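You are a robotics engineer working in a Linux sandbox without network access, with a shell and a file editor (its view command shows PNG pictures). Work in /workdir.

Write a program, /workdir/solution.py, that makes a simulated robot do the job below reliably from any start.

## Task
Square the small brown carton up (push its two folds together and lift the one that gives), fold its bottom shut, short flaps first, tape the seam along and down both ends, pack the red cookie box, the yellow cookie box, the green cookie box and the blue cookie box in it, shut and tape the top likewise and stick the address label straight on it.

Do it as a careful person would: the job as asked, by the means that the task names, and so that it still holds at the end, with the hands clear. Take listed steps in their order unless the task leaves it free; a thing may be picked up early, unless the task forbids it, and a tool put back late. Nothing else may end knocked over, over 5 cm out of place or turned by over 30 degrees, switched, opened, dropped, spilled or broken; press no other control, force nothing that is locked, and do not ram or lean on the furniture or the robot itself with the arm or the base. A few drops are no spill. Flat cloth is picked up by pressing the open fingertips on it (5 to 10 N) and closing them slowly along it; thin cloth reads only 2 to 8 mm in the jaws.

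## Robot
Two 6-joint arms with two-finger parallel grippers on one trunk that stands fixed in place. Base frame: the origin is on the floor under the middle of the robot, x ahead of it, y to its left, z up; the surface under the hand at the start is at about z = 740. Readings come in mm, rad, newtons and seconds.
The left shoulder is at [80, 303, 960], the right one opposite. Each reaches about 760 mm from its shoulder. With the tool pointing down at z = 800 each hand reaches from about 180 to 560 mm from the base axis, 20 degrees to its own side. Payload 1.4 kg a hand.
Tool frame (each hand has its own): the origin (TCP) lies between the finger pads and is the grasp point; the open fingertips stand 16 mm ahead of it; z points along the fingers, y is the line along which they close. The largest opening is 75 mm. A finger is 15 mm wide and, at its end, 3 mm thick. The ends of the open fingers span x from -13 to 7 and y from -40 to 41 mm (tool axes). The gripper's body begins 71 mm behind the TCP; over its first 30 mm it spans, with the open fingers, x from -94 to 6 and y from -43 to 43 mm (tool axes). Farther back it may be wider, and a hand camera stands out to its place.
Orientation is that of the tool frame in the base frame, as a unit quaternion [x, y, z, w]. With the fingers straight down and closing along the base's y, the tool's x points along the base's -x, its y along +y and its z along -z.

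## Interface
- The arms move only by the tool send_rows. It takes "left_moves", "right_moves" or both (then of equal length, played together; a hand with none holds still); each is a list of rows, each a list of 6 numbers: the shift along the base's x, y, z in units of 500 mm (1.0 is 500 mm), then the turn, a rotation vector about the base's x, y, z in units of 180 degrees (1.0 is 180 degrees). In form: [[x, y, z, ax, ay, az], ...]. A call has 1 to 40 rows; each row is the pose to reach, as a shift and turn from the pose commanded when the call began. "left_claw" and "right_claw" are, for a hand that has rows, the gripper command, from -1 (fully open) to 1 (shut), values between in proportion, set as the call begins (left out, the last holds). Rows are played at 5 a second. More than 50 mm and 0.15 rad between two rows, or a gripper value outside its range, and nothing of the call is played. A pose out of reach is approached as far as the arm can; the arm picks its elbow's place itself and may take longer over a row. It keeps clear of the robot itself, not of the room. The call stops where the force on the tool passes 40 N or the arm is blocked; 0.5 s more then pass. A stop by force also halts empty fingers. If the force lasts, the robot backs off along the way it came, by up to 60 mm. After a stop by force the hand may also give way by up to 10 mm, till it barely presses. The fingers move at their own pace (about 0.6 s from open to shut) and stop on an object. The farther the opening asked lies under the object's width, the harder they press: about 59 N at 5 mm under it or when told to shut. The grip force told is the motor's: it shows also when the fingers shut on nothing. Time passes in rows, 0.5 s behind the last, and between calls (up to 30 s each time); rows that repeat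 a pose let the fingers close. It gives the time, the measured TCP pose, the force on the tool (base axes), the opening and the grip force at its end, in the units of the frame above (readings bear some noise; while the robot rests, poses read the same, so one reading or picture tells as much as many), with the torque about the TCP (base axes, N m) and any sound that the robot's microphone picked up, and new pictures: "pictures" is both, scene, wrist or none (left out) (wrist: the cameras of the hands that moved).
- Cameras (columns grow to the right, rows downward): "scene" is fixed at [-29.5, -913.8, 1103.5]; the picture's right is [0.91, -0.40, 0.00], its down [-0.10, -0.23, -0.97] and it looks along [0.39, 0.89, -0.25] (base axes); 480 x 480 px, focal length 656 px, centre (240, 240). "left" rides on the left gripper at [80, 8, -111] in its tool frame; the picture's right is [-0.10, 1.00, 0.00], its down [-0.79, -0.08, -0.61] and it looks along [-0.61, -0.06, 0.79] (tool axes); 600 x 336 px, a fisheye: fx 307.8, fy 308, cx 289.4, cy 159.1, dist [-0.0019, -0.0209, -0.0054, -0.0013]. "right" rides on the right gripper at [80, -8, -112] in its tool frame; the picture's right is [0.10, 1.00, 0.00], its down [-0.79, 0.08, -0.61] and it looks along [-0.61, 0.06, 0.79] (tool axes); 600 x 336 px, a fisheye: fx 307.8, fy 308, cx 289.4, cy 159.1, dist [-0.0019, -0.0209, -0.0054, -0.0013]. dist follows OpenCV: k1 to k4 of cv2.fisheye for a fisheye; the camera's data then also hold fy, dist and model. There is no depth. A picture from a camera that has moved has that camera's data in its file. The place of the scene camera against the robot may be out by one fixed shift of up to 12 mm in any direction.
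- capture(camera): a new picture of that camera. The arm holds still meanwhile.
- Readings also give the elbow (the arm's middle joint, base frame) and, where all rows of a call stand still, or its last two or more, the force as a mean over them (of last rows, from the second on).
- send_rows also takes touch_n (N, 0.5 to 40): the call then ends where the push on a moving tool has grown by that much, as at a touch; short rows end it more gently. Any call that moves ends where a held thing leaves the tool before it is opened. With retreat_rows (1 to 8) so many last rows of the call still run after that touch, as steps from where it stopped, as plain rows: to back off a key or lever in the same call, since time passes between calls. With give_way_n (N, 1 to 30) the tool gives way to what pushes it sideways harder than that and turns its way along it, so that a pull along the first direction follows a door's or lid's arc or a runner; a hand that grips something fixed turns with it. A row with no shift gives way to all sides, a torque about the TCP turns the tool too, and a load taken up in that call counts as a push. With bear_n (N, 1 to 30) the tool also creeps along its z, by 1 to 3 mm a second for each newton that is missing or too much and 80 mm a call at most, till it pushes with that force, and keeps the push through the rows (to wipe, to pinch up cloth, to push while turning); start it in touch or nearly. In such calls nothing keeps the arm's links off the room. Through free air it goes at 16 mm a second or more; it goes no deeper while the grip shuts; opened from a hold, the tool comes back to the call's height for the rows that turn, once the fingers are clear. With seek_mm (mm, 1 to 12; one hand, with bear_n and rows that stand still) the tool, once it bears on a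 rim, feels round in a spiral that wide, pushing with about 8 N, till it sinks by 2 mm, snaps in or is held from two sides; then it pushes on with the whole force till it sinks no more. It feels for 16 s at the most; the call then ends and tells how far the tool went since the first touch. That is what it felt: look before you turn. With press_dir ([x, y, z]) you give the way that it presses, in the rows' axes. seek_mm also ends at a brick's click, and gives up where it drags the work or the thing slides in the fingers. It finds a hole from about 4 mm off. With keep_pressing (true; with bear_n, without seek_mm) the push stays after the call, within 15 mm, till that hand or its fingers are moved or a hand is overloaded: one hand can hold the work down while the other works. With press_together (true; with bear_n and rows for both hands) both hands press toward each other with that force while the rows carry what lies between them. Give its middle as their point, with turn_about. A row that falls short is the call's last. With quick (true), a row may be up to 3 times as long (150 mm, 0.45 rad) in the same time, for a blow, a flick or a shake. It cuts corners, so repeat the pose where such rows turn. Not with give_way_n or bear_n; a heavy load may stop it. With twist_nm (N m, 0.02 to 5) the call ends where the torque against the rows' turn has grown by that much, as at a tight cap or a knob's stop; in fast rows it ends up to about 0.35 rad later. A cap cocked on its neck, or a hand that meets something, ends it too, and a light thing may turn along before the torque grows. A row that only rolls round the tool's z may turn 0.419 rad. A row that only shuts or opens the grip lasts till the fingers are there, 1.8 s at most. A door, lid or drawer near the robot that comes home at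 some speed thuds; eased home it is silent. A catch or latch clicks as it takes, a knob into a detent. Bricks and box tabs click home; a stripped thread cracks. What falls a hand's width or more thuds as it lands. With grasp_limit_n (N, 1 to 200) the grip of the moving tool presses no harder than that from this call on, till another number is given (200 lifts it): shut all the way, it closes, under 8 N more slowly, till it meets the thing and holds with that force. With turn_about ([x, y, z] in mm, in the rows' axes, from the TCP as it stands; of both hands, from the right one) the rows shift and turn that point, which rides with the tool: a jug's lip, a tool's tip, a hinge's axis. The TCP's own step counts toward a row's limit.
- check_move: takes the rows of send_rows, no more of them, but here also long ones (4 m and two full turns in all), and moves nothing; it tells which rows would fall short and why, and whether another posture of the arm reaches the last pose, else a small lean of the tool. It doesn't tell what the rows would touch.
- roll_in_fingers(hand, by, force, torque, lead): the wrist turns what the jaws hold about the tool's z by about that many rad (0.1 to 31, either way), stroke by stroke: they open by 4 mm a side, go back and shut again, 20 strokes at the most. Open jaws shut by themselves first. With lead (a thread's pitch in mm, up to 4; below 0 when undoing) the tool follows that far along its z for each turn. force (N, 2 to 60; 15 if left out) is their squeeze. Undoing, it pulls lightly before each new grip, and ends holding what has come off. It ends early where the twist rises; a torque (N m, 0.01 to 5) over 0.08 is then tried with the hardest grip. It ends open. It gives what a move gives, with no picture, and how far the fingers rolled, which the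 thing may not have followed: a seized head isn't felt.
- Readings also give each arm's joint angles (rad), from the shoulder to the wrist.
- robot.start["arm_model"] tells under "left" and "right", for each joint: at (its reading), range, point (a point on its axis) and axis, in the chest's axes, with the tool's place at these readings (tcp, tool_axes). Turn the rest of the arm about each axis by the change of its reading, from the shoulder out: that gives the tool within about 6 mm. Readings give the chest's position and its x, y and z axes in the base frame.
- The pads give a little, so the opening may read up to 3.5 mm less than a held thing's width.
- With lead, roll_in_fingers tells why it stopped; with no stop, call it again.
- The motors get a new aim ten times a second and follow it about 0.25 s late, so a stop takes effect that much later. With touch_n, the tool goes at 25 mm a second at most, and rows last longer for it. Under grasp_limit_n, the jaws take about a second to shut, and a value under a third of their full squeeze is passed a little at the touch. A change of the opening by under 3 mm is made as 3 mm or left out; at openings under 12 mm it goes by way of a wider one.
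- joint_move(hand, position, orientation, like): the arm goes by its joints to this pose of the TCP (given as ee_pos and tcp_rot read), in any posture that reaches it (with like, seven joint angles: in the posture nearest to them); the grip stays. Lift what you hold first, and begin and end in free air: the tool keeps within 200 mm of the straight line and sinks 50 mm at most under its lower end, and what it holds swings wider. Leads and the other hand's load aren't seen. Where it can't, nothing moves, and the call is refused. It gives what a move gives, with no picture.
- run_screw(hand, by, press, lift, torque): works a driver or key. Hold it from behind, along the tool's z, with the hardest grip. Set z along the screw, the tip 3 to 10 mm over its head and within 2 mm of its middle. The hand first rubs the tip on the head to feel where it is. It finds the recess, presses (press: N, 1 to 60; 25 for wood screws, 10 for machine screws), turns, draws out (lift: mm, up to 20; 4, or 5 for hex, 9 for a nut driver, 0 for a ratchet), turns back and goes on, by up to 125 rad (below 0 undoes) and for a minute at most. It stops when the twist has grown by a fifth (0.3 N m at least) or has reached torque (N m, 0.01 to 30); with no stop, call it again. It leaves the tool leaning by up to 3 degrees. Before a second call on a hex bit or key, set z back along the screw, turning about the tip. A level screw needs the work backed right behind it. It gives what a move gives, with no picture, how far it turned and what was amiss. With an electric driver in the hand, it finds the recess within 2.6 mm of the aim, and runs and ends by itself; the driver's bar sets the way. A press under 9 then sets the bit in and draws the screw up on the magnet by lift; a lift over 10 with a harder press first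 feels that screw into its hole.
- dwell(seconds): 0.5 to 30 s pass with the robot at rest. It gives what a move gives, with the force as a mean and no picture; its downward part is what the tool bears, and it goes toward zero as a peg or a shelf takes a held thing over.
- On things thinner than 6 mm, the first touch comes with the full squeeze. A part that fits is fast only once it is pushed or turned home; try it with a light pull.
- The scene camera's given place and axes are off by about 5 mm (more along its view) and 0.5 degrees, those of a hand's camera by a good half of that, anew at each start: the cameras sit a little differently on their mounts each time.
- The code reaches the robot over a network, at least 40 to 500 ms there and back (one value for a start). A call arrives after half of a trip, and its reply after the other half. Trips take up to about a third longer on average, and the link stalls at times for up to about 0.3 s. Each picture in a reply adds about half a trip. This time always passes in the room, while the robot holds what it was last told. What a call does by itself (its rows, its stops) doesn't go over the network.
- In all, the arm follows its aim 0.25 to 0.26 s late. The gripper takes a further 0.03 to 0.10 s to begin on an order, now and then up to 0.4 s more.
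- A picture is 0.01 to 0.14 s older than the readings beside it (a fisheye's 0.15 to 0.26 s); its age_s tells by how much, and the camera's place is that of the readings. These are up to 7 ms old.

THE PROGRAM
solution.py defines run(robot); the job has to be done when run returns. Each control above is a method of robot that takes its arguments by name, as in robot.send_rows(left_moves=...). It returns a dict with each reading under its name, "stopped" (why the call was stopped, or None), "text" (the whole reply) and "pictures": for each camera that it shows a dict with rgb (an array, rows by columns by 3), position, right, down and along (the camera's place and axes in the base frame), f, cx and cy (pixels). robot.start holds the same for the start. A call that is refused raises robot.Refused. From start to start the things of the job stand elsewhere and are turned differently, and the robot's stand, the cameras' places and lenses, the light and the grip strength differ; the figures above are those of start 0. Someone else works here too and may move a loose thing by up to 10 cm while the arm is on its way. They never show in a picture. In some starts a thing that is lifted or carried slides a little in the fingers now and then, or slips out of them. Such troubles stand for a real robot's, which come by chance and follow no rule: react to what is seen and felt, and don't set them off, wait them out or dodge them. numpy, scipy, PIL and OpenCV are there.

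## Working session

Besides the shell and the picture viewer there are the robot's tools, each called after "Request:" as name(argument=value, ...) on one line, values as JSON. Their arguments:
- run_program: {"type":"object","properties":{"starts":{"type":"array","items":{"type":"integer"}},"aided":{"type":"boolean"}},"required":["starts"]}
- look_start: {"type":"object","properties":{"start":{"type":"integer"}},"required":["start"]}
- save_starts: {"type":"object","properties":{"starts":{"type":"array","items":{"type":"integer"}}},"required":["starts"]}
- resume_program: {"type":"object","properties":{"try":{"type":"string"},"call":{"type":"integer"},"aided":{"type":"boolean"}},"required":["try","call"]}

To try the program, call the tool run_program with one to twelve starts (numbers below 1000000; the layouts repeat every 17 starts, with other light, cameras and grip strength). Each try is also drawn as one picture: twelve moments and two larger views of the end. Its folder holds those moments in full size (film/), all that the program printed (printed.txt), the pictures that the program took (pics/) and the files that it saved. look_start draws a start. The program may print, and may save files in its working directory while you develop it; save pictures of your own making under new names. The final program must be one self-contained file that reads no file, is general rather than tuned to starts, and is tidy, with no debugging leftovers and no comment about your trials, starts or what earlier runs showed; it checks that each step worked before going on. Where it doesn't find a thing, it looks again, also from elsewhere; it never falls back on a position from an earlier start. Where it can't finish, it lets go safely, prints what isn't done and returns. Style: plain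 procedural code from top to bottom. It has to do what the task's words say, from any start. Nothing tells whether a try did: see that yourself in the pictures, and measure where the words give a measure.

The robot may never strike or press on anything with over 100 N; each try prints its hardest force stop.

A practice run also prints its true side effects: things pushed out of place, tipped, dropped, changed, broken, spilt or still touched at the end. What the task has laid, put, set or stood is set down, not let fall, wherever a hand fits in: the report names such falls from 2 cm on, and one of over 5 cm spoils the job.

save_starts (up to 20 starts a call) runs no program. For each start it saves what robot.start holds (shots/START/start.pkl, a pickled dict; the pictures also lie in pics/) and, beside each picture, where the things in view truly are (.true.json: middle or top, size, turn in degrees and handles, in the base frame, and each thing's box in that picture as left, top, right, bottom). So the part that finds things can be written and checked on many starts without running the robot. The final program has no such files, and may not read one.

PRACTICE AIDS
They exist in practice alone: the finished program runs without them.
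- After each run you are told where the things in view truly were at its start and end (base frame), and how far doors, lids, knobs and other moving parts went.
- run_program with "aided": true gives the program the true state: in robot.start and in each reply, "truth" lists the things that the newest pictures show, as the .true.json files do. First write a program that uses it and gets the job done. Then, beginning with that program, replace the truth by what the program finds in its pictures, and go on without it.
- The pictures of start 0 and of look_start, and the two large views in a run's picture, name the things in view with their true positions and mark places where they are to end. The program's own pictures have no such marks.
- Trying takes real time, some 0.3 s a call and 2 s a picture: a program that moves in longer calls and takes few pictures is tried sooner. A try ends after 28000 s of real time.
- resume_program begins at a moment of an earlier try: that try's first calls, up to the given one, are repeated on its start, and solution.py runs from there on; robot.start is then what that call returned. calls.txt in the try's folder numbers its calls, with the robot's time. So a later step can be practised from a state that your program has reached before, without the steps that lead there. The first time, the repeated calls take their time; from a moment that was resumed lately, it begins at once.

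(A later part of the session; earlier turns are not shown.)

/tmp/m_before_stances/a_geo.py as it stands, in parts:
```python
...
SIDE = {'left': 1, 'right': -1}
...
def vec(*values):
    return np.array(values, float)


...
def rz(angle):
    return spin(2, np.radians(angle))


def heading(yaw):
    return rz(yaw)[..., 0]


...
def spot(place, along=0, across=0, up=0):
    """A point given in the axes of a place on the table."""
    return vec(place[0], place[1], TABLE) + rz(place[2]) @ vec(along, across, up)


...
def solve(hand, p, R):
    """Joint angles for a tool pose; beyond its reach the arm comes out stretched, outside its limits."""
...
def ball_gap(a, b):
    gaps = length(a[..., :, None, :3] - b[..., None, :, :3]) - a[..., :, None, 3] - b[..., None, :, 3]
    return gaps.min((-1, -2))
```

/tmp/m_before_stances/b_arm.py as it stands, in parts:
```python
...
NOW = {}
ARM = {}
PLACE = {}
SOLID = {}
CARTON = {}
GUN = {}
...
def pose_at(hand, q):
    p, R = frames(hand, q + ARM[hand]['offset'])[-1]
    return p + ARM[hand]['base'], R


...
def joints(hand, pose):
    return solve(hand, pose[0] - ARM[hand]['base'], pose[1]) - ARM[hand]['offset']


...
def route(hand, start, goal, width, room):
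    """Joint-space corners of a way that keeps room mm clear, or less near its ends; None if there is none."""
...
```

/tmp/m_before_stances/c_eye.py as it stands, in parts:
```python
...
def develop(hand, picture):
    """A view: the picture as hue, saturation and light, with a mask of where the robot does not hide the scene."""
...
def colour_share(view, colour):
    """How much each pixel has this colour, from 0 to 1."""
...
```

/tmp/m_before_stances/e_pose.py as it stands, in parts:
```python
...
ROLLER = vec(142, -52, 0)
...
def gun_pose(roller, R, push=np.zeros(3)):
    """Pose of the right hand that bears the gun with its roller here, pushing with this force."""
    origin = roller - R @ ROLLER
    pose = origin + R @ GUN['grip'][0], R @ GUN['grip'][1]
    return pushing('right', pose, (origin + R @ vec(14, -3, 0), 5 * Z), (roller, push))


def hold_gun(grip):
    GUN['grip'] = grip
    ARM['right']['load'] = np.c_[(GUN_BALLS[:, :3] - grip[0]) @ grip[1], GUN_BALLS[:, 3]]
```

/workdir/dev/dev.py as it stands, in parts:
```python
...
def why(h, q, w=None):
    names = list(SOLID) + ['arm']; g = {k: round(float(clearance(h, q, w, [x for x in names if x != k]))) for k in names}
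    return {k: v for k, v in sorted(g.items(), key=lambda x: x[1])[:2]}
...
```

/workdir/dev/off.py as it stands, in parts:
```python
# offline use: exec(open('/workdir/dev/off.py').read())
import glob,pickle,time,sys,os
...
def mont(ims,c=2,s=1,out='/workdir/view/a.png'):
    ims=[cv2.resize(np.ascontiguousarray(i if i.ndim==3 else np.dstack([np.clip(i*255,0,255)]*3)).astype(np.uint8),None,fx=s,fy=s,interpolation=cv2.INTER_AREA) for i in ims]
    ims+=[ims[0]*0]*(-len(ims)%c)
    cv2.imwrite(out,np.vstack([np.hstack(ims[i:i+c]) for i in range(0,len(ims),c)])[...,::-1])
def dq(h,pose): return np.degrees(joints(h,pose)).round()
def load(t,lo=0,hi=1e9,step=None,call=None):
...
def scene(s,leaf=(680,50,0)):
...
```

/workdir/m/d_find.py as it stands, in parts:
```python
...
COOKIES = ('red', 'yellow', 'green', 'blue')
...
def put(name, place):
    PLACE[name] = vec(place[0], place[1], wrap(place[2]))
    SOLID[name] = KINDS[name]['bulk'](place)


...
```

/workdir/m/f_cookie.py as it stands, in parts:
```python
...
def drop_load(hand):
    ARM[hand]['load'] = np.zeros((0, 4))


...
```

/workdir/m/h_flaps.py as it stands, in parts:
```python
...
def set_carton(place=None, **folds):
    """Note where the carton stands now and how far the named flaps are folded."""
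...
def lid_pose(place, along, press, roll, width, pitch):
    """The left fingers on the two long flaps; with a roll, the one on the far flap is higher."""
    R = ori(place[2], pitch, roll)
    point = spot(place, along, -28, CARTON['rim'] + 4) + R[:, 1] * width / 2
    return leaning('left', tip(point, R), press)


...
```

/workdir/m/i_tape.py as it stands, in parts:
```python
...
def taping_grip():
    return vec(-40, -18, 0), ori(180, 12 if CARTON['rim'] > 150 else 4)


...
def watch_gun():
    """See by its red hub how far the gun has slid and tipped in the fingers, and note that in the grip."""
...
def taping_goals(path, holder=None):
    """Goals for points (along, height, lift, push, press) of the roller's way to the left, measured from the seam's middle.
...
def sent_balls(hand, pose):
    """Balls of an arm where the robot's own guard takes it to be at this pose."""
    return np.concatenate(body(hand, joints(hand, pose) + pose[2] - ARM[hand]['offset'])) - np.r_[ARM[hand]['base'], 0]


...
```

```bash
cd /workdir && cat > /tmp/a.py <<'E'
exec(open('/workdir/dev/off.py').read())
scene(3,(672,10,5)); put('label',(442,-398,4))
for c in COOKIES+('flat',): SOLID.pop(c)
CARTON.update(rim=101,folds=[90]*4); set_carton(vec(394,4,-86))
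lid=lid_pose(PLACE['carton'],-66,14,0,56,39); ARM['left']['aim']=lid; NOW['left_opening']=56; NOW['right_opening']=22
put('gun',(297,-378,86)); hold_gun(taping_grip()); del SOLID['gun']; GUN.update(lead=np.zeros(3),skew=0)
a=gun_pose(spot(PLACE['gun'], *ROLLER[:2], 85), rz(PLACE['gun'][2])); b=taping_goals([(-160, -54, 78, 0, 0)])[0]['right']
s,g=joints('right',a),joints('right',b)
for room in (28,12,3):
    r=route('right',s,g,22,room)
    if r: break
print(room,np.degrees([s]+r).round())
L=sent_balls('left',lid)
for u,v in zip([s]+r,r):
    for q in np.linspace(u,v,9):
        p=pose_at('right',q); print(p[0].round(),np.degrees(q+b[2]).round(),why('right',q),ball_gap(L,sent_balls('right',p+(b[2],))).round())
print('106')
set_carton(vec(404,-16,-89)); lid=lid_pose(PLACE['carton'],-66,14,0,56,39); ARM['left']['aim']=lid; L=sent_balls('left',lid)
drop_load('right')
for pt in ((-90,9,56,0,0),(-90,11.5,56,0,7.5),(-52,11.5,56,0,7.5),(-10,11.5,50,0,7.5)):
    p=taping_goals([pt])[0]['right']; print(p[0].round(),dq('right',p),np.degrees(joints('right',p)+p[2]).round(),ball_gap(L,sent_balls('right',p)).round())
for back,up in ((0,0),(20,30),(100,45),(180,60)):
    p=(lid[0] - heading(PLACE['carton'][2]) * back + Z * up, lid[1]); print(dq('left',p),ball_gap(sent_balls('left',p+(0,)),sent_balls('right',taping_goals([(-52,11.5,56,0,7.5)])[0]['right'])).round())
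E
tools/o; sed -n 498,512p runs/146_start106/calls.txt | tr '\n' ';'
```

```text
28 [[-31.  14. 125.  39.  94.  63.]
 [ -4.  -3. 126.  32. 109.  24.]
 [ 19.  -5. 135. -15. 113.   2.]
 [ 39.   3. 163. -81. 124. -15.]]
[ 312. -419.  825.] [-31.  13. 124.  33.  93.  62.] {'label': 38, 'table': 51} 302.0
[ 320. -413.  834.] [-28.  11. 124.  32.  95.  57.] {'label': 43, 'table': 53} 288.0
[ 327. -406.  843.] [-24.   9. 124.  31.  97.  52.] {'label': 45, 'table': 54} 278.0
[ 335. -400.  852.] [-21.   7. 124.  30.  99.  47.] {'label': 41, 'table': 52} 273.0
[ 342. -392.  862.] [-18.   5. 124.  30. 101.  43.] {'label': 41, 'table': 52} 272.0
[ 349. -385.  873.] [-14.   2. 124.  29. 103.  38.] {'label': 46, 'table': 51} 274.0
[ 356. -376.  885.] [-11.   0. 125.  28. 105.  33.] {'label': 51, 'table': 52} 278.0
[ 362. -368.  897.] [ -7.  -2. 125.  27. 107.  28.] {'table': 54, 'label': 55} 284.0
[ 368. -358.  910.] [ -4.  -4. 125.  26. 109.  23.] {'trunk': 56, 'table': 57} 292.0
[ 368. -358.  910.] [ -4.  -4. 125.  26. 109.  23.] {'trunk': 56, 'table': 57} 292.0
[ 386. -347.  913.] [ -1.  -4. 126.  20. 109.  21.] {'table': 49, 'label': 53} 291.0
[ 403. -333.  918.] [  2.  -5. 127.  14. 110.  18.] {'table': 43, 'label': 52} 289.0
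[ 419. -318.  925.] [  5.  -5. 128.   9. 110.  15.] {'table': 39, 'label': 42} 286.0
[ 433. -302.  933.] [  8.  -5. 129.   3. 111.  12.] {'label': 34, 'table': 38} 282.0
[ 445. -284.  942.] [ 10.  -6. 130.  -3. 111.   9.] {'label': 36, 'table': 38} 277.0
[ 455. -266.  953.] [ 13.  -6. 132.  -9. 112.   7.] {'label': 40, 'table': 41} 269.0
[ 463. -247.  965.] [ 16.  -6. 133. -14. 112.   4.] {'table': 46, 'label': 54} 259.0
[ 468. -227.  977.] [ 19.  -7. 134. -20. 113.   1.] {'table': 52, 'label': 70} 250.0
[ 468. -227.  977.] [ 19.  -7. 134. -20. 113.   1.] {'table': 52, 'label': 70} 250.0
[ 468. -213.  973.] [ 22.  -6. 137. -29. 114.  -1.] {'table': 45, 'label': 73} 239.0
[ 466. -200.  970.] [ 24.  -4. 141. -37. 116.  -3.] {'table': 39, 'label': 77} 229.0
[ 461. -188.  969.] [ 27.  -3. 144. -45. 117.  -5.] {'table': 34, 'carton': 75} 220.0
[ 453. -177.  968.] [ 29.  -2. 148. -53. 119.  -7.] {'table': 32, 'carton': 68} 208.0
[ 444. -168.  968.] [ 32.  -1. 151. -61. 120.  -9.] {'table': 31, 'carton': 61} 197.0
[ 432. -161.  969.] [ 34.  -0. 155. -70. 121. -12.] {'table': 32, 'carton': 55} 188.0
[ 419. -155.  972.] [ 37.   1. 158. -78. 123. -14.] {'table': 34, 'carton': 50} 182.0
[ 405. -151.  975.] [ 39.   2. 161. -86. 124. -16.] {'table': 39, 'carton': 46} 179.0
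106
[ 404.  -32. 1023.] [ 58.  13. 135. -64. 145. -39.] [ 58.  11. 134. -67. 144. -41.] 71.0
[ 404.  -32. 1025.] [ 58.  12. 135. -63. 145. -39.] [ 58.  13. 135. -62. 145. -36.] 66.0
[ 404.    6. 1025.] [ 61.  18. 127. -61. 148. -39.] [ 61.  19. 127. -61. 148. -37.] 32.0
[ 403.   65. 1017.] [ 66.  29. 113. -59. 152. -46.] [ 66.  30. 113. -59. 152. -43.] -20.0
[ 26.  25. 106.  28.  56. -56.] 20.0
[ 24.  21. 104.  36.  55. -59.] 11.0
[ 12.  16. 106.  48.  52. -74.] 67.0
[ -2.  17. 102.  62.  51. -91.] 125.0
498 1103.5 s capture;499 1106.1 s send_rows;500 1106.4 s capture;501 1108.4 s send_rows;502 1108.7 s capture;503 1111.1 s send_rows;504 1111.3 s capture;505 1113.9 s send_rows;506 1114.2 s capture;507 1118.0 s send_rows;508 1118.3 s capture;509 1120.5 s send_rows;510 1122.5 s send_rows;511 1124.3 s send_rows;512 1125.3 s send_rows;
```

```bash
cd /workdir && cat > /tmp/a.py <<'E'
exec(open('/workdir/dev/off.py').read())
import json,glob
def pose_of(f):
    j=json.load(open(f)); h='left' if 'left' in f else 'right'; s=SIDE[h]
    C=np.c_[j['right'],j['down'],j['along']]; M=np.c_[[-.1*s,1,0],[-.79,-.08*s,-.61],[-.61,-.06*s,.79]]
    u,_,v=np.linalg.svd(C@M.T); R=u@v; p=vec(*j['position'])-R@vec(80,8*s,-111.5); return h,p,R
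F=sorted(glob.glob(f'/workdir/runs/146_start106/pics/*.json'))
for f in F[-19:]:
    h,p,R=pose_of(f); print('  ',f[-14:-5],p.round(),np.degrees(solve(h,p,R)).round())
mont([cv2.imread(f[:-4]+'png')[...,::-1] for f in F[-6:]],3,.7)
E
tools/o
```

```text
   472_right [ 364.  -85. 1029.] [16. 10. 94. 61. 58. 65.]
   474_right [ 387. -135. 1039.] [  1.  18.  95.  81.  35. 105.]
   527_right [ 366. -108.  958.] [  35.  -20.  152.   -8.   82. -108.]
   529_right [ 248. -318.  912.] [ 24. -14. 138.  54. 113. -43.]
   531_right [ 324. -414.  824.] [-31.  14. 126.  38.  92.  76.]
   534_right [ 323. -412.  768.] [-31.  23. 130.  25.  92.  77.]
   537_right [ 412. -175.  973.] [ 34.   3. 164. -82. 120. -17.]
   539_right [ 413. -160.  977.] [ 37.   5. 162. -82. 123. -17.]
   542_right [ 412. -144.  978.] [ 40.   6. 160. -82. 126. -17.]
   544_right [ 412. -133.  975.] [ 42.   8. 158. -83. 128. -18.]
   546_right [ 413. -129.  976.] [ 43.   8. 158. -81. 129. -17.]
   548_right [ 413. -128.  977.] [ 43.   8. 158. -81. 129. -17.]
   550_right [ 412. -128.  978.] [ 43.   7. 157. -80. 129. -17.]
   552_right [ 412. -127.  978.] [ 43.   7. 157. -80. 129. -16.]
   554_right [ 412. -126.  978.] [ 43.   7. 157. -80. 129. -16.]
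   556_right [ 412. -123.  986.] [ 44.   7. 156. -79. 130. -18.]
   558_right [ 412. -105. 1001.] [ 48.   7. 152. -76. 134. -25.]
   560_right [ 397.  -81. 1002.] [ 53.   0. 128.  -9. 145.  -4.]
   562_right [ 399.  -42. 1021.] [ 58.  10. 112.   4. 153.  -5.]
```

View /workdir/view/a.png

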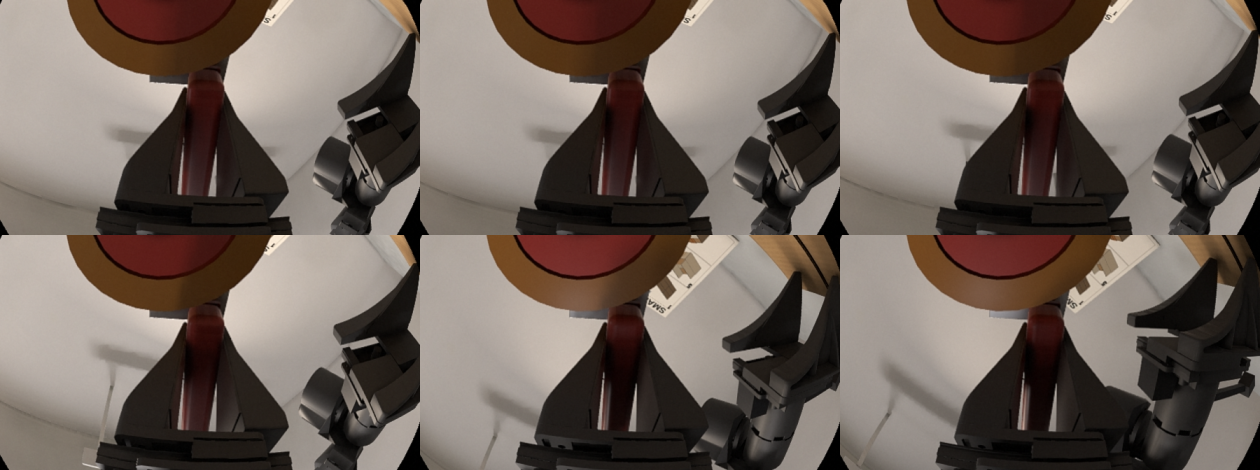

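```bash
cd /workdir && sed -n 1,75p m/c_eye.py; cat > /tmp/a.py <<'E'
exec(open('/workdir/dev/off.py').read())
import json,glob
F=sorted(glob.glob(f'/workdir/runs/146_start106/pics/*.json'))
CARTON['rim']=101; GUN['seats']=[]
ims=[]
for f in F[-16:]:
    j=json.load(open(f)); j['rgb']=cv2.imread(f[:-4]+'png')[...,::-1]
    C=np.c_[j['right'],j['down'],j['along']]; s=-1; M=np.c_[[-.1*s,1,0],[-.79,-.08*s,-.61],[-.61,-.06*s,.79]]
    u,_,v=np.linalg.svd(C@M.T); R=u@v; p=vec(*j['position'])-R@vec(80,8*s,-111.5)
    NOW['right_ee_pos']=p; NOW['right_tcp_rot']=Rotation.from_matrix(R).as_quat(); NOW['right_joint angles']=np.insert(solve('right',p,R),2,0); NOW['right_opening']=22
    def look(h):
        v=develop(h,j); ims.append(colour_share(v,'red')[:130,80:420]); return v
    watch_gun()
mont(ims[-6:],3)
E
tools/o;  grep -h " seat " runs/14[0-4]*/log.txt | awk '{print $0}' | python3 -c "
import sys,re
import numpy as np
A=np.array([[float(x) for x in re.findall(r'-?\d+\.?\d*',l.split('seat')[1])] for l in sys.stdin]); print(A.shape); print(np.percentile(A,[0,.5,5,50,95,99.5,100],axis=0).round(1))"
```

```text
# ---------------------------------------------------------------- seeing

# Hue, half its range and least saturation, in the plane of log(red / green) and log(green / blue).
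TINTS = {'brown': (62, 35, .2), 'red': (0, 32, .33), 'yellow': (85, 16, .48), 'green': (135, 37, .24),
         'blue': (225, 40, .22)}


def ramp(x):
    return np.clip(.5 + x, 0, 1).astype(np.float32)


def project(view, points):
    """Pixels of points given in the camera's axes; far outside the picture for those it cannot see."""
    r = np.hypot(points[..., 0], points[..., 1]) + 1e-9
    angle = np.arctan2(r, points[..., 2])
    bent = np.where(angle < 1.3, angle * np.polyval(np.r_[view['dist'][::-1], 1], angle ** 2), 9) / r
    return points[..., :2] * bent[..., None] * (view['f'], view['fy']) + (view['cx'] - .5, view['cy'] - .5)


def eye(view):
    """True pose of the camera that took a view."""
    p, R = pose_at(view['hand'], view['q'])
    mount = ARM[view['hand']]['mount']
    return p + R @ (view['seat'][0] + mount[:3]), R @ rotation(mount[3:]) @ view['seat'][1]


def pixels(view, points):
    p, R = eye(view)
    return project(view, (points - p) @ R)


def rays(view, at):
    """Directions in which these pixels look."""
    flat = (at + .5 - (view['cx'], view['cy'])) / (view['f'], view['fy'])
    flat = cv2.fisheye.undistortPoints(flat[None], np.eye(3), vec(*view['dist']))[0]
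    return np.c_[flat, np.ones(len(flat))] @ eye(view)[1].T


def sample(plane, at):
    return map_coordinates(plane, [at[..., 1], at[..., 0]], order=1)


def develop(hand, picture):
    """A view: the picture as hue, saturation and light, with a mask of where the robot does not hide the scene."""
    q = read_joints(hand)
    p, R = frames(hand, q)[-1]
    seat = (picture['position'] - p) @ R, R.T @ axes(vec(*picture['along']), vec(*picture['right']))
    view = dict(picture, hand=hand, q=q, seat=seat)
    rgb = cv2.GaussianBlur(picture['rgb'].astype(np.float32), (0, 0), .7)
    hidden = (cv2.blur(rgb.max(2), (5, 5)) < 14).astype(np.uint8)
    plate = np.array([(x, y, z) for x in (-75, 7) for y in (-43, 43) for z in (-70, -88)])
    for corners in (finger_points(opening(hand), 1), finger_points(opening(hand), -1), plate):
        lines = np.linspace(corners[:, None], corners[None], 5).reshape(-1, 3)
        at = project(view, (lines - seat[0]) @ seat[1])
        cv2.fillConvexPoly(hidden, cv2.convexHull(at.astype(np.int32)), 1)
    p, R = eye(view)
    for ball in np.concatenate(body(OTHER[hand], read_joints(OTHER[hand])) + (carried(where(hand), ARM[hand]['load']),)):
        centre = (ball[:3] - p) @ R
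        cv2.circle(hidden, project(view, centre).astype(int).tolist(), int(view['f'] * (ball[3] + 6) / length(centre)), 1, -1)
    view['open'] = 1 - cv2.dilate(hidden, np.ones((15, 15), np.uint8)).astype(np.float32)
    tint = -np.diff(np.log(rgb + 4), axis=2)
    dull = (length(tint) < .35) & (view['open'] > 0)
    light = np.log(rgb.mean(2) + 4)
    cast, level = (.7 * np.median(tint[dull], 0), np.percentile(light[dull], 60)) if dull.sum() > 3000 else (0, 4.8)
    return dict(view, hue=yaw_of((tint - cast).T).T, saturation=length(tint - cast), light=light - level)


def colour_share(view, colour):
    """How much each pixel has this colour, from 0 to 1."""
    if colour == 'grey':
        return ramp((.22 - view['saturation']) / .2)
    if colour == 'pale':
        return ramp((view['light'] + .2) / .5)
    middle, width, least = TINTS[colour]
    return ramp((width - np.abs(wrap(view['hue'] - middle))) / 6) * ramp((view['saturation'] - least) / .2)
#0 seat [-0.2 -1.2 2.3] 22.2 [0. 0. 0.]
#0 seat [-16.7 3.2 18.6] 70.1 [0. 0. 0.]
#0 seat [-0.9 0.9 -4.2] 0.38 [0. 0. 0.]
#0 seat [-21.1 -10.3 33.8] 88.7 [0. 0. 0.]
#0 seat [-23. -10.2 38.3] 137.2 [0. 0. 0.]
#0 seat [-22.5 -10.8 37.3] 128.6 [0. 0. 0.]
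#0 seat [-19.5 -10.3 30.2] 115.7 [0. 0. 0.]
#0 seat [-21.3 -9. 33.5] 129.9 [0. 0. 0.]
#0 seat [-22.5 -10.3 36.8] 130.1 [0. 0. 0.]
#0 seat [-20.1 -11. 31.6] 81.8 [0. 0. 0.]
#0 seat [-22.7 -9.6 36.9] 134.0 [0. 0. 0.]
#0 seat [-21.2 -10.5 33.8] 134.7 [0. 0. 0.]
#0 seat [-21.3 -10.3 34.3] 82.8 [0. 0. 0.]
#0 seat [0.9 0.3 17.6] 0.12 [1.9 -0.6 21.8]
#0 seat [0.3 0.3 18.4] 0.12 [1.2 -0.6 22.6]
#0 seat [-0.1 0.6 19.2] 0.19 [0.8 -0.3 23.4]
(1066, 7)
[[-3.7 -2.5 -2.9  0.1 -2.2 -2.3 -1.7]
 [-3.3 -1.8 -2.7  0.1 -1.7 -1.9 -1.6]
 [-2.6 -0.9 -1.7  0.1 -1.1 -0.9 -1.2]
 [-1.   0.5  0.6  0.2 -0.1  0.1 -0.5]
 [ 0.9  2.3  2.1  0.4  1.1  1.2  0.8]
 [ 2.3  3.1  2.4  0.5  2.   1.8  1.8]
 [ 6.3  3.5  5.8  0.8  7.3  2.6  4.7]]
```

View /workdir/view/a.png

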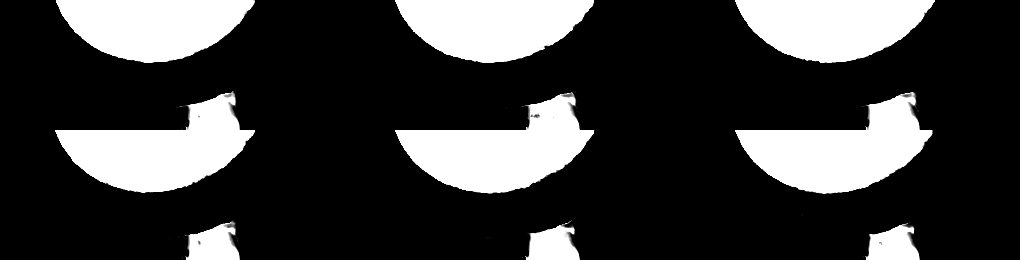

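```bash
cd /workdir && cat > /tmp/a.py <<'E'
exec(open('/workdir/dev/off.py').read())
mont([cv2.imread(f'/workdir/runs/146_start{s}/pics/{n}_right.png')[...,::-1] for s,n in ((106,534),(106,537),(105,490),(102,292),(102,294),(102,296))],3,.7)
E
tools/o; cat m/g_open.py m/k_label.py
```

```text
# ---------------------------------------------------------------- squaring the carton up

def work_x():
    """How far ahead the carton is worked on: as far as the leaflet leaves room."""
    edge = np.array([vec(125, y, TABLE) for y in range(-180, 260, 40)])
    return max([x for x in range(380, 421, 5) if box_distance(edge + X * x, SOLID['leaflet'][0]).min() > 22] + [375])


def anchor_pose(place, push=0, back=0, slant=35, height=1):
    """The left fingers on or just over the table, against the fold that stays down."""
    point = spot(place, -179 - back, 0, height)
    force = push * (heading(place[2]) - .2 * Z * (height < 2))
    return pushing('left', tip(point, ori(place[2] + 90, 8, -slant)), (point, force))


def lifter_pose(place, angle, push=0, press=0, back=0, roll=9):
    """The right fingers at the fold that gives, with the short wall raised by this angle.

    One finger rests on top, and the first roll sets how far below it the other one meets the fold.
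    """
    sin, cos = np.sin(np.radians(angle)), np.cos(np.radians(angle))
    height = 150 * sin + np.interp(angle, (10, 40), (10.4 - roll / 2, -5))
    point = spot(place, 25 + 150 * cos + max(-1, (3 - 11 * cos) / max(sin, .3)) + back, 0, max(height, 1))
    R = ori(place[2] + 90, np.interp(angle, (5, 50), (4, 12)), np.interp(angle, (0, 14), (roll, 30)))
    return pushing('right', tip(point + 14 * R[:, 1], R), (point, -heading(place[2]) * push - Z * press))


def slide_flat(goal):
    """One stroke toward the goal, with the fingertips of both hands pressed on the flat carton."""
    start = PLACE['flat']
    turn = np.clip(wrap(goal[2] - start[2]), -50, 50)

    def point(hand, s, height):
        return spot((*(start + (goal - start) * s)[:2], turn * (s - .5)), np.interp(start[0], (260, 400), (55, -15)),
                    95 * SIDE[hand], height)

    def poses(s, height, press=0, pull=0):
        both = {}
        for hand in HANDS:
            at = point(hand, s, height)
            R = ori(turn * (s - .5), np.interp(at[0], (300, 500), (-5, 35)), -10 * SIDE[hand])
            both[hand] = pushing(hand, tip(at, R), (at, pull * unit(point(hand, s + .01, height) - at) - press * Z))
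        return both

    for hand in HANDS:
        travel(hand, poses(0, 45)[hand], jaw=0)
    move(poses(0, 12, 6), pace=7, hold=1)
    move(*[poses(s, 12, 6, 3) for s in np.linspace(0, 1, 6)], step=12, turn=4, hold=2)
    state('slid')  #D
    move(poses(1, 12, 4), poses(1, 70))
    put('flat', (*goal[:2], start[2] + turn))


def opening_place():
    """A place for the flat carton at which the right hand is clear of the tape gun."""
    places = [vec(work_x(), y, -90) for y in range(0, 121, 10)]
    ignore = COOKIES + ('flat', 'table', 'arm')
    return next((place for place in places if fits('right', [lifter_pose(place, 0, back=25)], 28, ignore, 6)), places[-1])


def lay_flat_straight():
    """Clear the cookie boxes away and slide the flat carton to where both hands get at its folds."""
    goal = opening_place()
    if on_table(goal * (1, 0, 1) - 175 * Y) < -20:
        raise RuntimeError('the table does not stand in front of both arms')
    turns = np.linspace(0, wrap(PLACE['flat'][2] - goal[2]), 13)
    make_room([block((410, 0, 0), (0, 0, 0), (280, 520, 100)), block(goal, (-220, 15, 0), (100, 130, 100))]
              + [block(goal + turn * Z, (0, 0, 0), (360, 260, 100)) for turn in turns])
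    for _ in range(8):
        place = sight('flat', PLACE['flat'][2] + np.arange(-60, 61, 4))
        if length((place - goal)[:2] * (1.5, 1)) < 18 and abs(wrap(place[2] - goal[2])) < 6:
            return
        slide_flat(goal)
    raise RuntimeError('the flat carton could not be laid straight')


def lying_carton(x):
    """Boxes of the open tube; x is the place of the flat carton and the angle of its short walls."""
    lean = heading(x[2]) * np.cos(np.radians(x[3])) + Z * np.sin(np.radians(x[3]))
    ends = [(spot(x, u, 0, 3) + 75 * lean, rz(x[2]) @ ry(-x[3]), vec(75, 122, 1.5)) for u in (-176.5, 26.5)]
    return ends + [(spot(x, -75, 0, z) + up * lean, rz(x[2]), vec(100, 125, 1.5)) for z, up in ((1.5, 0), (4.5, 150))]


def crack_open(slant, roll, most):
    """Push the folds together and lift the one that gives; where the carton stays shut, lay it down again."""
    place = PLACE['flat']

    def poses(angle, push=0, press=0, back=0):
        return {'left': anchor_pose(place, push, back, slant), 'right': lifter_pose(place, angle, push, press, back, roll)}

    for hand, width in zip(HANDS, (0, 28)):
        travel(hand, above(poses(0, back=13)[hand], 35), jaw=width)
    move(poses(0, back=13), poses(0, 0, 1.5, 13), poses(0, 3, 1.5), poses(0, 7, 1.5), step=6, hold=1)
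    for angle, push, press in ((4, 7, 0), (4, 11, 0), (5, 15, 0), (7, most, 0), (14, 13, 1), (22, 9, 1.5), (35, 7, 2), (48, 5, 2.5)):
        move(poses(angle, push, press), step=6, hold=1)
        state((angle, push))  #D
    lag = [where(hand)[0] - aim(hand)[0] for hand in HANDS]
    log('crack', (lag[1] - lag[0]) @ heading(place[2]))  #D
    if -20 < (lag[1] - lag[0]) @ heading(place[2]) < 11:
        return True
    move(poses(25, 5), poses(1, 2), poses(1, back=13), step=10)
    move({hand: above(aim(hand), 60) for hand in HANDS})
    return False


def bend_past_square():
    """Swing the opened carton on beyond square and let it spring back."""
    start, end = PLACE['flat'], vec(work_x(), -20, -90)
    for share, height, angle, push, press in ((0, 3, 65, 4, 3), (.1, 6, 80, 3, 3), (1, 7, 85, 2.5, 3), (1, 7, 96, 2.5, 8)):
        place = start + (end - start) * share
        move({'left': anchor_pose(place, push + share, height=height), 'right': lifter_pose(place, angle, push, press)}, step=10, hold=1)
        state(angle)  #D
    go('left', above(anchor_pose(place, back=50), 70), above(anchor_pose(place, back=90), 170))
    go('right', *[lifter_pose(place, angle, 1, press) for angle, press in ((108, 7), (120, 6), (130, 6), (139, 6))], step=10, hold=14)
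    state(139)  #D
    go('right', *[lifter_pose(place, angle) for angle in (135, 120, 105, 92)], above(lifter_pose(place, 88, back=40), 30), step=10)
    state('off')  #D
    PLACE['flat'], SOLID['flat'] = place, lying_carton((*place, 85))


def tube_shows():
    """Look whether the carton stands open as a tube, and note where."""
    place, views = PLACE['flat'], []
    guesses = [(*spot(place, -slid)[:2], place[2], angle) for slid in (0, 20, 40) for angle in (84, 72)]
    for offset in ((-190, -150, 230), (-160, -130, 270), (-80, -200, 250)):
        views += look_from('right', spot(place, -60, -60, 80), vec(*offset), earlier=views)
        if len(views) > 1:
            x, share = max((fit(views, 'brown', lying_carton, guess, vec(10, 10, 5, 10), lambda x: around('flat')) for guess in guesses),
                           key=lambda found: found[1])
            log('tube', x, share, miss('flat', x))  #D
            if share > .55 and x[3] > 65:
                PLACE['flat'], SOLID['flat'], CARTON['angle'] = x[:3], lying_carton(x), x[3]
                return True
    return False


def square_up():
    for style in ((35, 9, 18), (38, 12, 21), (35, 6, 21), (35, 30, 25), (42, 9, 25), (42, 30, 28)):
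        lay_flat_straight()
        if crack_open(*style):
            bend_past_square()
            if tube_shows():
                return
    raise RuntimeError('the flat carton did not open')


def stand_on_its_top():
    """Take the tube by its upper bottom flap, swing it upright in the air and set it down bottom up."""
    place, angle = PLACE['flat'], np.radians(CARTON['angle'])
    start = spot(place, 150 * np.cos(angle) - 45, -98, 5 + 150 * np.sin(angle))
    tipped = start + heading(place[2] + 90) * 70 + Z * 85
    CARTON.update(rim=175, folds=[0, 0, 0, 0])
    goal = vec(388, -15, -90)
    end = hinge_of(goal, FAR, -30)

    def pose(point, lean=57, share=0):
        return pinch('right', point + (end - tipped) * (share, share, 0), (place[2] + 90) * (1 - share), lean, 38, 0)

    travel('right', behind(pose(start + 4 * Z), 58), jaw=70)
    go('right', pose(start + 4 * Z), step=15, hold=1)
    go('right', pose(start + 20 * Z + 8 * X), pose(tipped), jaw=13, step=15)
    if not .4 < grip('right', 0) < 10:
        raise RuntimeError('the fingers missed the flap')
    state('pinched')  #D
    del SOLID['flat']
    go('right', *[pose(tipped + Z * up, lean, share) for up, lean, share in ((30, 57, 0), (55, 38, .3), (50, 20, .7), (18, 4, 1))],
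       step=20, turn=5, hold=1)
    state('turned')  #D
    go('right', pinch('right', end, 0, 0, 38, 44), step=8, hold=1)
    state('down')  #D
    shift('right', Z * (where('right')[0] - aim('right')[0] - 6))
    set_carton(goal)


# ---------------------------------------------------------------- the label

def label_pose(hand, point, yaw, slope, seat=(0, 0, 0)):
    """Pose that pinches the label's free end at this point; the label runs on toward the yaw and slopes down.

    seat is how the label is shifted and turned in the fingers.
    """
    R = rz(yaw) @ ry(slope)
    return tip(point - R @ vec(*seat[:2], 0), R @ rz(-seat[2]) @ axes(X, -SIDE[hand] * Y))


def peel_label():
    """Pinch the label's free end and peel it off the feeder; gives the hand that did."""
    def pose(hand):
        return label_pose(hand, spot(PLACE['label'], -42, 0, 75), PLACE['label'][2], 40)

    for _ in range(4):
        place = sight('label', PLACE['label'][2] + np.arange(-60, 61, 4))
        hand = max(HANDS, key=lambda hand: slack(hand, pose(hand)))
        make_way(OTHER[hand])
        travel(hand, above(behind(pose(hand), 40), 30), jaw=44, hold=1)
        if confirm('label', [look(hand)], place):
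            go(hand, behind(pose(hand), 30), pose(hand), step=15, hold=2)
            grip(hand, 16)
            grip(hand, 0)
            go(hand, above(pose(hand), 75), step=8)
            go(hand, above(pose(hand), 130))
            ARM[hand]['load'] = np.array([(x, -12 * SIDE[hand], z, 25) for x in (-20, 20) for z in (55, 95)])
            log('peeled', truth('label'))  #D
            return hand
    raise RuntimeError('the label could not be taken')


def lay_label(hand):
    """Touch the label's hanging end down on the carton, lower the rest and draw the fingers out; False if it is not held."""
    def pose(rise, slope, up=0, back=0):
        place, arm = PLACE['carton'], 97 * heading(rise)
        point = spot(place, SIDE[hand] * (59 - arm[0] - back), -27, CARTON['rim'] + 3 + arm[1] + up)
        return label_pose(hand, point, place[2] + 90 - 90 * SIDE[hand], slope, seat)

    def hanging(x):
        p, R = behind(where(hand), -16)
        R = R @ axes(X, -SIDE[hand] * Y).T @ rz(x[2]) @ ry(x[3])
        return [(p + R @ vec(42 + x[0], x[1], 0), R, vec(57, 38, .1))]

    seat = vec(0, 0, 0, 11)
    sight_carton(OTHER[hand])
    make_way(OTHER[hand])
    travel(hand, pose(51, 40, 30, -50), hold=1)
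    drop_load(hand)
    SOLID['hanging'] = hanging(seat)
    views = look_from(OTHER[hand], hanging(seat)[0][0], vec(0, -110 * SIDE[hand], 220), 40)
    del SOLID['hanging']
    make_way(OTHER[hand])
    if views:
        seat, share = fit(views, 'grey', hanging, seat, vec(4, 4, 5, 2), lambda x: [])
        log('hangs', seat, share, truth('label'), tcarton())  #D
        if share < .25:
            return False
    go(hand, pose(51, 40, 20), *[pose(*point) for point in ((51, 40), (40, 38), (25, 35), (12, 32), (4, 30))], step=6, hold=2)
    go(hand, pose(4, 30, 7, -4), jaw=16, hold=2)
    go(hand, pose(4, 30, 7, 36), step=4)
    go(hand, pose(4, 30, 60, 50))
    log('laid', truth('label'), tcarton())  #D
    return True


def press_label(hand):
    """Press the label down spot by spot."""
    place = PLACE['carton']
    poses = []
    for along in range(-48, 49, 24):
        pose = tip(spot(place, along * -SIDE[hand], -31, CARTON['rim'] + 4), ori(place[2] + 90 - 90 * SIDE[hand], 20))
        poses += [above(pose, 20), pose] + [leaning(hand, pose, 6)] * 3 + [above(pose, 20)] * 2
    travel(hand, poses[0], jaw=44)
    go(hand, *poses, step=12)
    place = sight_carton(hand)
    label, share = fit([NOW['view']], 'grey', blocks(((0, -31, CARTON['rim'] + 3), (114, 76, .2))), place, vec(10, 10, 6), blocks())
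    log('pressed', label - place, share, truth('label'), tcarton())  #D
    make_way(hand)
    if share < .25 or abs(label[2] - place[2]) > 10:
        raise RuntimeError('the label does not lie straight on the carton')


def stick_label():
    for _ in range(3):
        with suppress(Slipped):
            hand = peel_label()
            if lay_label(hand):
                return press_label(hand)
        for hand in HANDS:
            grip(hand, 75)
            drop_load(hand)
    raise RuntimeError('the label did not come along')
```

View /workdir/view/a.png

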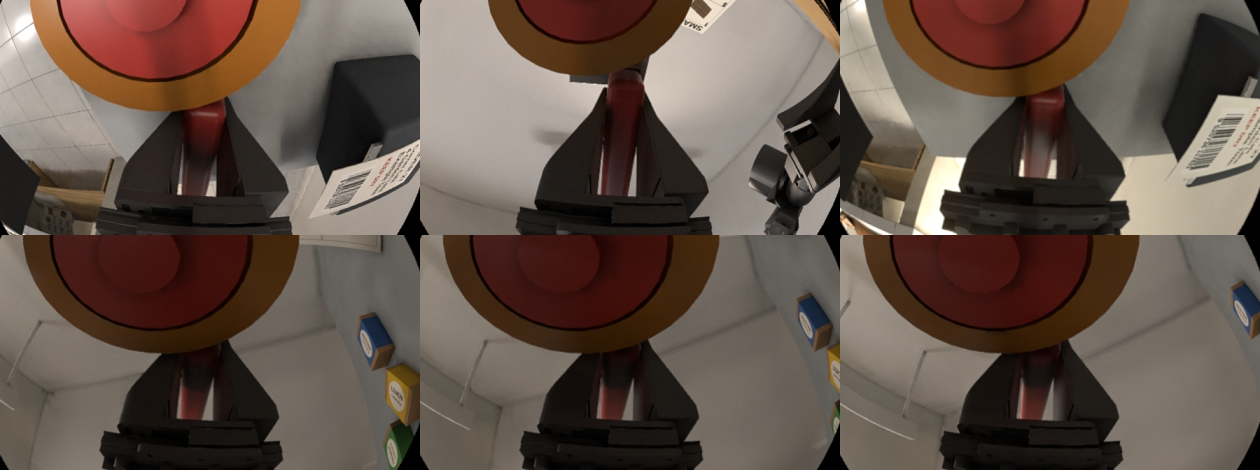

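```bash
cd /workdir && python3 - <<'E'
import glob,re,collections
c=collections.Counter()
for f in sorted(glob.glob('runs/1[34]*/log.txt')):
    L=open(f).read().splitlines(); step=None; last=None
    for l in L:
        m=re.search(r'== (\d+)',l)
        if m: step=m[1]
        m=re.search(r'\(114.5, -54, (\d+), -4, 0\)(.*)',l)
        if m: last=m
        if '(130, -54, 42' in l and last:
            c[step,last[1]]+=1
            if int(last[1])>46: print(f[5:17],step,last[0])
print(c)
E
grep -A32 "(99, \|(118, -16, 39" runs/144_start93/log.txt | grep -v seat | head -24 | cut -c1-200
```

```text
134_start22/ 6 (114.5, -54, 51, -4, 0) rol [113 4 -56] true [118 7 -54] e50 t91 c [408 -18] -92 Ft-3
134_start27/ 6 (114.5, -54, 51, -4, 0) rol [115 4 -57] true [120 6 -57] e50 t91 c [409 -16] -91 Ft-3
134_start28/ 6 (114.5, -54, 51, -4, 0) rol [110 4 -57] true [119 11 -59] e50 t91 c [414 -20] -92 Ft-4
134_start29/ 6 (114.5, -54, 51, -4, 0) rol [112 3 -57] true [119 8 -57] e50 t92 c [414 -24] -93 Ft-5
134_start32/ 6 (114.5, -54, 51, -4, 0) rol [112 3 -58] true [119 6 -58] e49 t91 c [415 -17] -94 Ft-5
134_start33/ 6 (114.5, -54, 51, -4, 0) rol [112 9 -57] true [119 11 -56] e49 t90 c [406 -18] -93
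135_start35/ 6 (114.5, -54, 51, -4, 0) rol [114 4 -57] true [120 10 -59] e50 t91 c [411 -18] -95 Ft-4
135_start37/ 6 (114.5, -54, 51, -4, 0) rol [113 9 -57] true [121 12 -55] e50 t91 c [412 -20] -93 Ft-3
135_start38/ 6 (114.5, -54, 51, -4, 0) rol [113 4 -56] true [119 11 -54] e51 t90 c [404 -16] -95
135_start40/ 6 (114.5, -54, 51, -4, 0) rol [113 3 -57] true [120 13 -57] e50 t91 c [412 -18] -94 Ft-4
135_start42/ 6 (114.5, -54, 51, -4, 0) rol [112 3 -58] true [119 5 -56] e49 t92 c [422 -18] -94 Ft-4
137_start54/ 6 (114.5, -54, 51, -4, 0) rol [113 4 -57] true [119 8 -56] e50 t91 c [414 -26] -94 Ft-5
137_start55/ 6 (114.5, -54, 51, -4, 0) rol [112 -2 -56] true [119 3 -54] e50 t92 c [412 -22] -95 Ft-4
137_start58/ 6 (114.5, -54, 51, -4, 0) rol [114 2 -58] true [119 6 -58] e51 t91 c [410 -16] -90
137_start60/ 6 (114.5, -54, 51, -4, 0) rol [114 3 -56] true [118 3 -51] e50 t92 c [406 -22] -92
137_start64/ 6 (114.5, -54, 51, -4, 0) rol [116 5 -57] true [120 6 -54] e50 t91 c [404 -24] -95
139_start52/ 6 (114.5, -54, 51, -4, 0) rol [114 6 -56] true [120 12 -57] e50 t91 c [410 -24] -93
139_start62/ 6 (114.5, -54, 51, -4, 0) rol [110 2 -57] true [120 8 -60] e50 t91 c [410 -20] -91 Ft-4
139_start63/ 6 (114.5, -54, 51, -4, 0) rol [113 4 -57] true [118 12 -57] e49 t92 c [416 -28] -94 Ft-5
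139_start66/ 6 (114.5, -54, 51, -4, 0) rol [113 2 -56] true [119 1 -52] e50 t91 c [410 -26] -92
139_start67/ 6 (114.5, -54, 51, -4, 0) rol [112 2 -55] true [118 2 -52] e50 t91 c [412 -23] -91
140_start56/ 6 (114.5, -54, 51, -4, 0) rol [113 5 -56] true [117 6 -53] e49 t91 c [411 -22] -93
140_start57/ 6 (114.5, -54, 51, -4, 0) rol [112 7 -56] true [120 13 -54] e50 t92 c [414 -24] -89 Ft-5
140_start61/ 6 (114.5, -54, 51, -4, 0) rol [117 5 -57] true [121 5 -53] e50 t92 c [409 -22] -90 Ft-3
140_start65/ 6 (114.5, -54, 51, -4, 0) rol [112 5 -56] true [119 7 -53] e50 t91 c [418 -24] -89 Ft-3
140_start76/ 6 (114.5, -54, 51, -4, 0) rol [111 4 -57] true [118 4 -52] e49 t91 c [412 -24] -89 Ft-3
141_start68/ 6 (114.5, -54, 51, -4, 0) rol [118 5 -56] true [122 10 -58] e52 t91 c [414 -25] -95 Ft-3
141_start71/ 6 (114.5, -54, 51, -4, 0) rol [114 4 -58] true [118 5 -56] e49 t91 c [414 -26] -92
141_start73/ 6 (114.5, -54, 51, -4, 0) rol [113 2 -56] true [118 4 -53] e50 t91 c [407 -18] -92
141_start75/ 6 (114.5, -54, 51, -4, 0) rol [113 4 -58] true [120 9 -56] e50 t91 c [413 -23] -92 Ft-3
142_start69/ 6 (114.5, -54, 51, -4, 0) rol [113 2 -57] true [117 4 -55] e49 t91 c [408 -22] -94
142_start74/ 6 (114.5, -54, 51, -4, 0) rol [111 3 -57] true [118 11 -56] e50 t91 c [419 -26] -90 Ft-4
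142_start77/ 6 (114.5, -54, 51, -4, 0) rol [114 1 -57] true [118 5 -49] e50 t92 c [404 -20] -92
142_start78/ 6 (114.5, -54, 51, -4, 0) rol [114 2 -57] true [119 3 -54] e50 t91 c [412 -22] -89
142_start81/ 6 (114.5, -54, 51, -4, 0) rol [116 5 -56] true [120 5 -52] e50 t91 c [406 -22] -92
144_start79/ 6 (114.5, -54, 51, -4, 0) rol [111 2 -56] true [120 5 -56] e50 t91 c [406 -18] -91
144_start80/ 6 (114.5, -54, 51, -4, 0) rol [113 4 -56] true [117 11 -56] e49 t92 c [414 -24] -95 Ft-5
144_start82/ 6 (114.5, -54, 51, -4, 0) rol [113 1 -57] true [119 1 -52] e50 t92 c [410 -23] -90
144_start83/ 6 (114.5, -54, 51, -4, 0) rol [113 7 -55] true [119 8 -51] e49 t91 c [411 -26] -93
144_start84/ 6 (114.5, -54, 51, -4, 0) rol [110 4 -56] true [118 9 -56] e49 t90 c [414 -22] -91
144_start89/ 6 (114.5, -54, 51, -4, 0) rol [112 3 -58] true [121 11 -57] e51 t90 c [408 -26] -93 Ft-3
144_start93/ 6 (114.5, -54, 51, -4, 0) rol [112 4 -56] true [119 3 -51] e49 t91 c [410 -28] -91 Ft-3
Counter({('6', '51'): 42, ('12', '40'): 37, ('12', '28'): 2, ('6', '46'): 1, (None, '46'): 1})
#266 (118, -16, 39, 0, 0) rol [122 -6 -11] true [124 -10 -5] e39 t91 c [404 -28] -91
#266 plans [(12, 0), (10, 0), (9, -4), (8, -2), (7, 2)]
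#268 (118, -16, 30, 0, 0) rol [118 -3 -15] true [122 -7 -9] e29 t91 c [404 -28] -91
#270 ? every row is in reach
#272 !  heard: rip
#273 (114.5, -16, 30, -4, 0) rol [108 3 -18] true [117 2 -13] e27 t91 c [410 -28] -91 Ft-3
#274 !  heard: rip
#275 (114.5, -35, 29, -4, 0) rol [109 4 -33] true [118 2 -29] e28 t92 c [410 -28] -91 Ft-3
#276 !  heard: rip
#277 (114.5, -54, 28, -4, 0) rol [109 4 -51] true [116 2 -45] e27 t92 c [410 -28] -91 Ft-3
#279 (114.5, -54, 40, -4, 0) rol [110 3 -59] true [117 3 -54] e37 t92 c [410 -28] -91 Ft-3
#281 (114.5, -54, 46, -4, 0) rol [111 4 -57] true [117 3 -51] e43 t91 c [410 -28] -91 Ft-3
#282 !  heard: snap
#283 (114.5, -54, 51, -4, 0) rol [112 4 -56] true [119 3 -51] e49 t91 c [410 -28] -91 Ft-3
#285 (130, -54, 42, 0, 0) rol [130 4 -49] true [132 0 -44] e41 t91 c [410 -28] -91 Ft-3
#289 (-130, 55, 60, 0, 0) rol [-126 7 53] true [-123 9 60] e60 t91 c [412 -30] -91
#293 carton [406.9 -30.7 -90.3 -1.4] 0.89 miss [-4.6 -1.2 0.6]
#293 tape 0.80 0.35
#294 == 7 laying the tape gun aside t 556 cpu 42
#298 gun down [388.1 -432.4 76.6] [386. -435. 769.] y77.0 t0
#298 == 8 turning the carton over t 568 cpu 43
#302 carton [411. -26.1 -91.6 -2.7] 0.77 miss [-0.5 3.4 -0.7]
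#306 squeezed l d[-5 -1 -2] F[0 6 2] w0 r d[-3 1 0] F[1 -7 1] w0 mid [412 -26 865] y-91 t90 th87 Bb90 Fb90 Lb90 Rb90
#307 lifted l d[-2 -2 -3] F[0 7 -2] w0 r d[0 0 -1] F[0 -6 -1] w0 mid [428 -1 921] y-90 t91 th87 Bb90 Fb90 Lb90 Rb90
```

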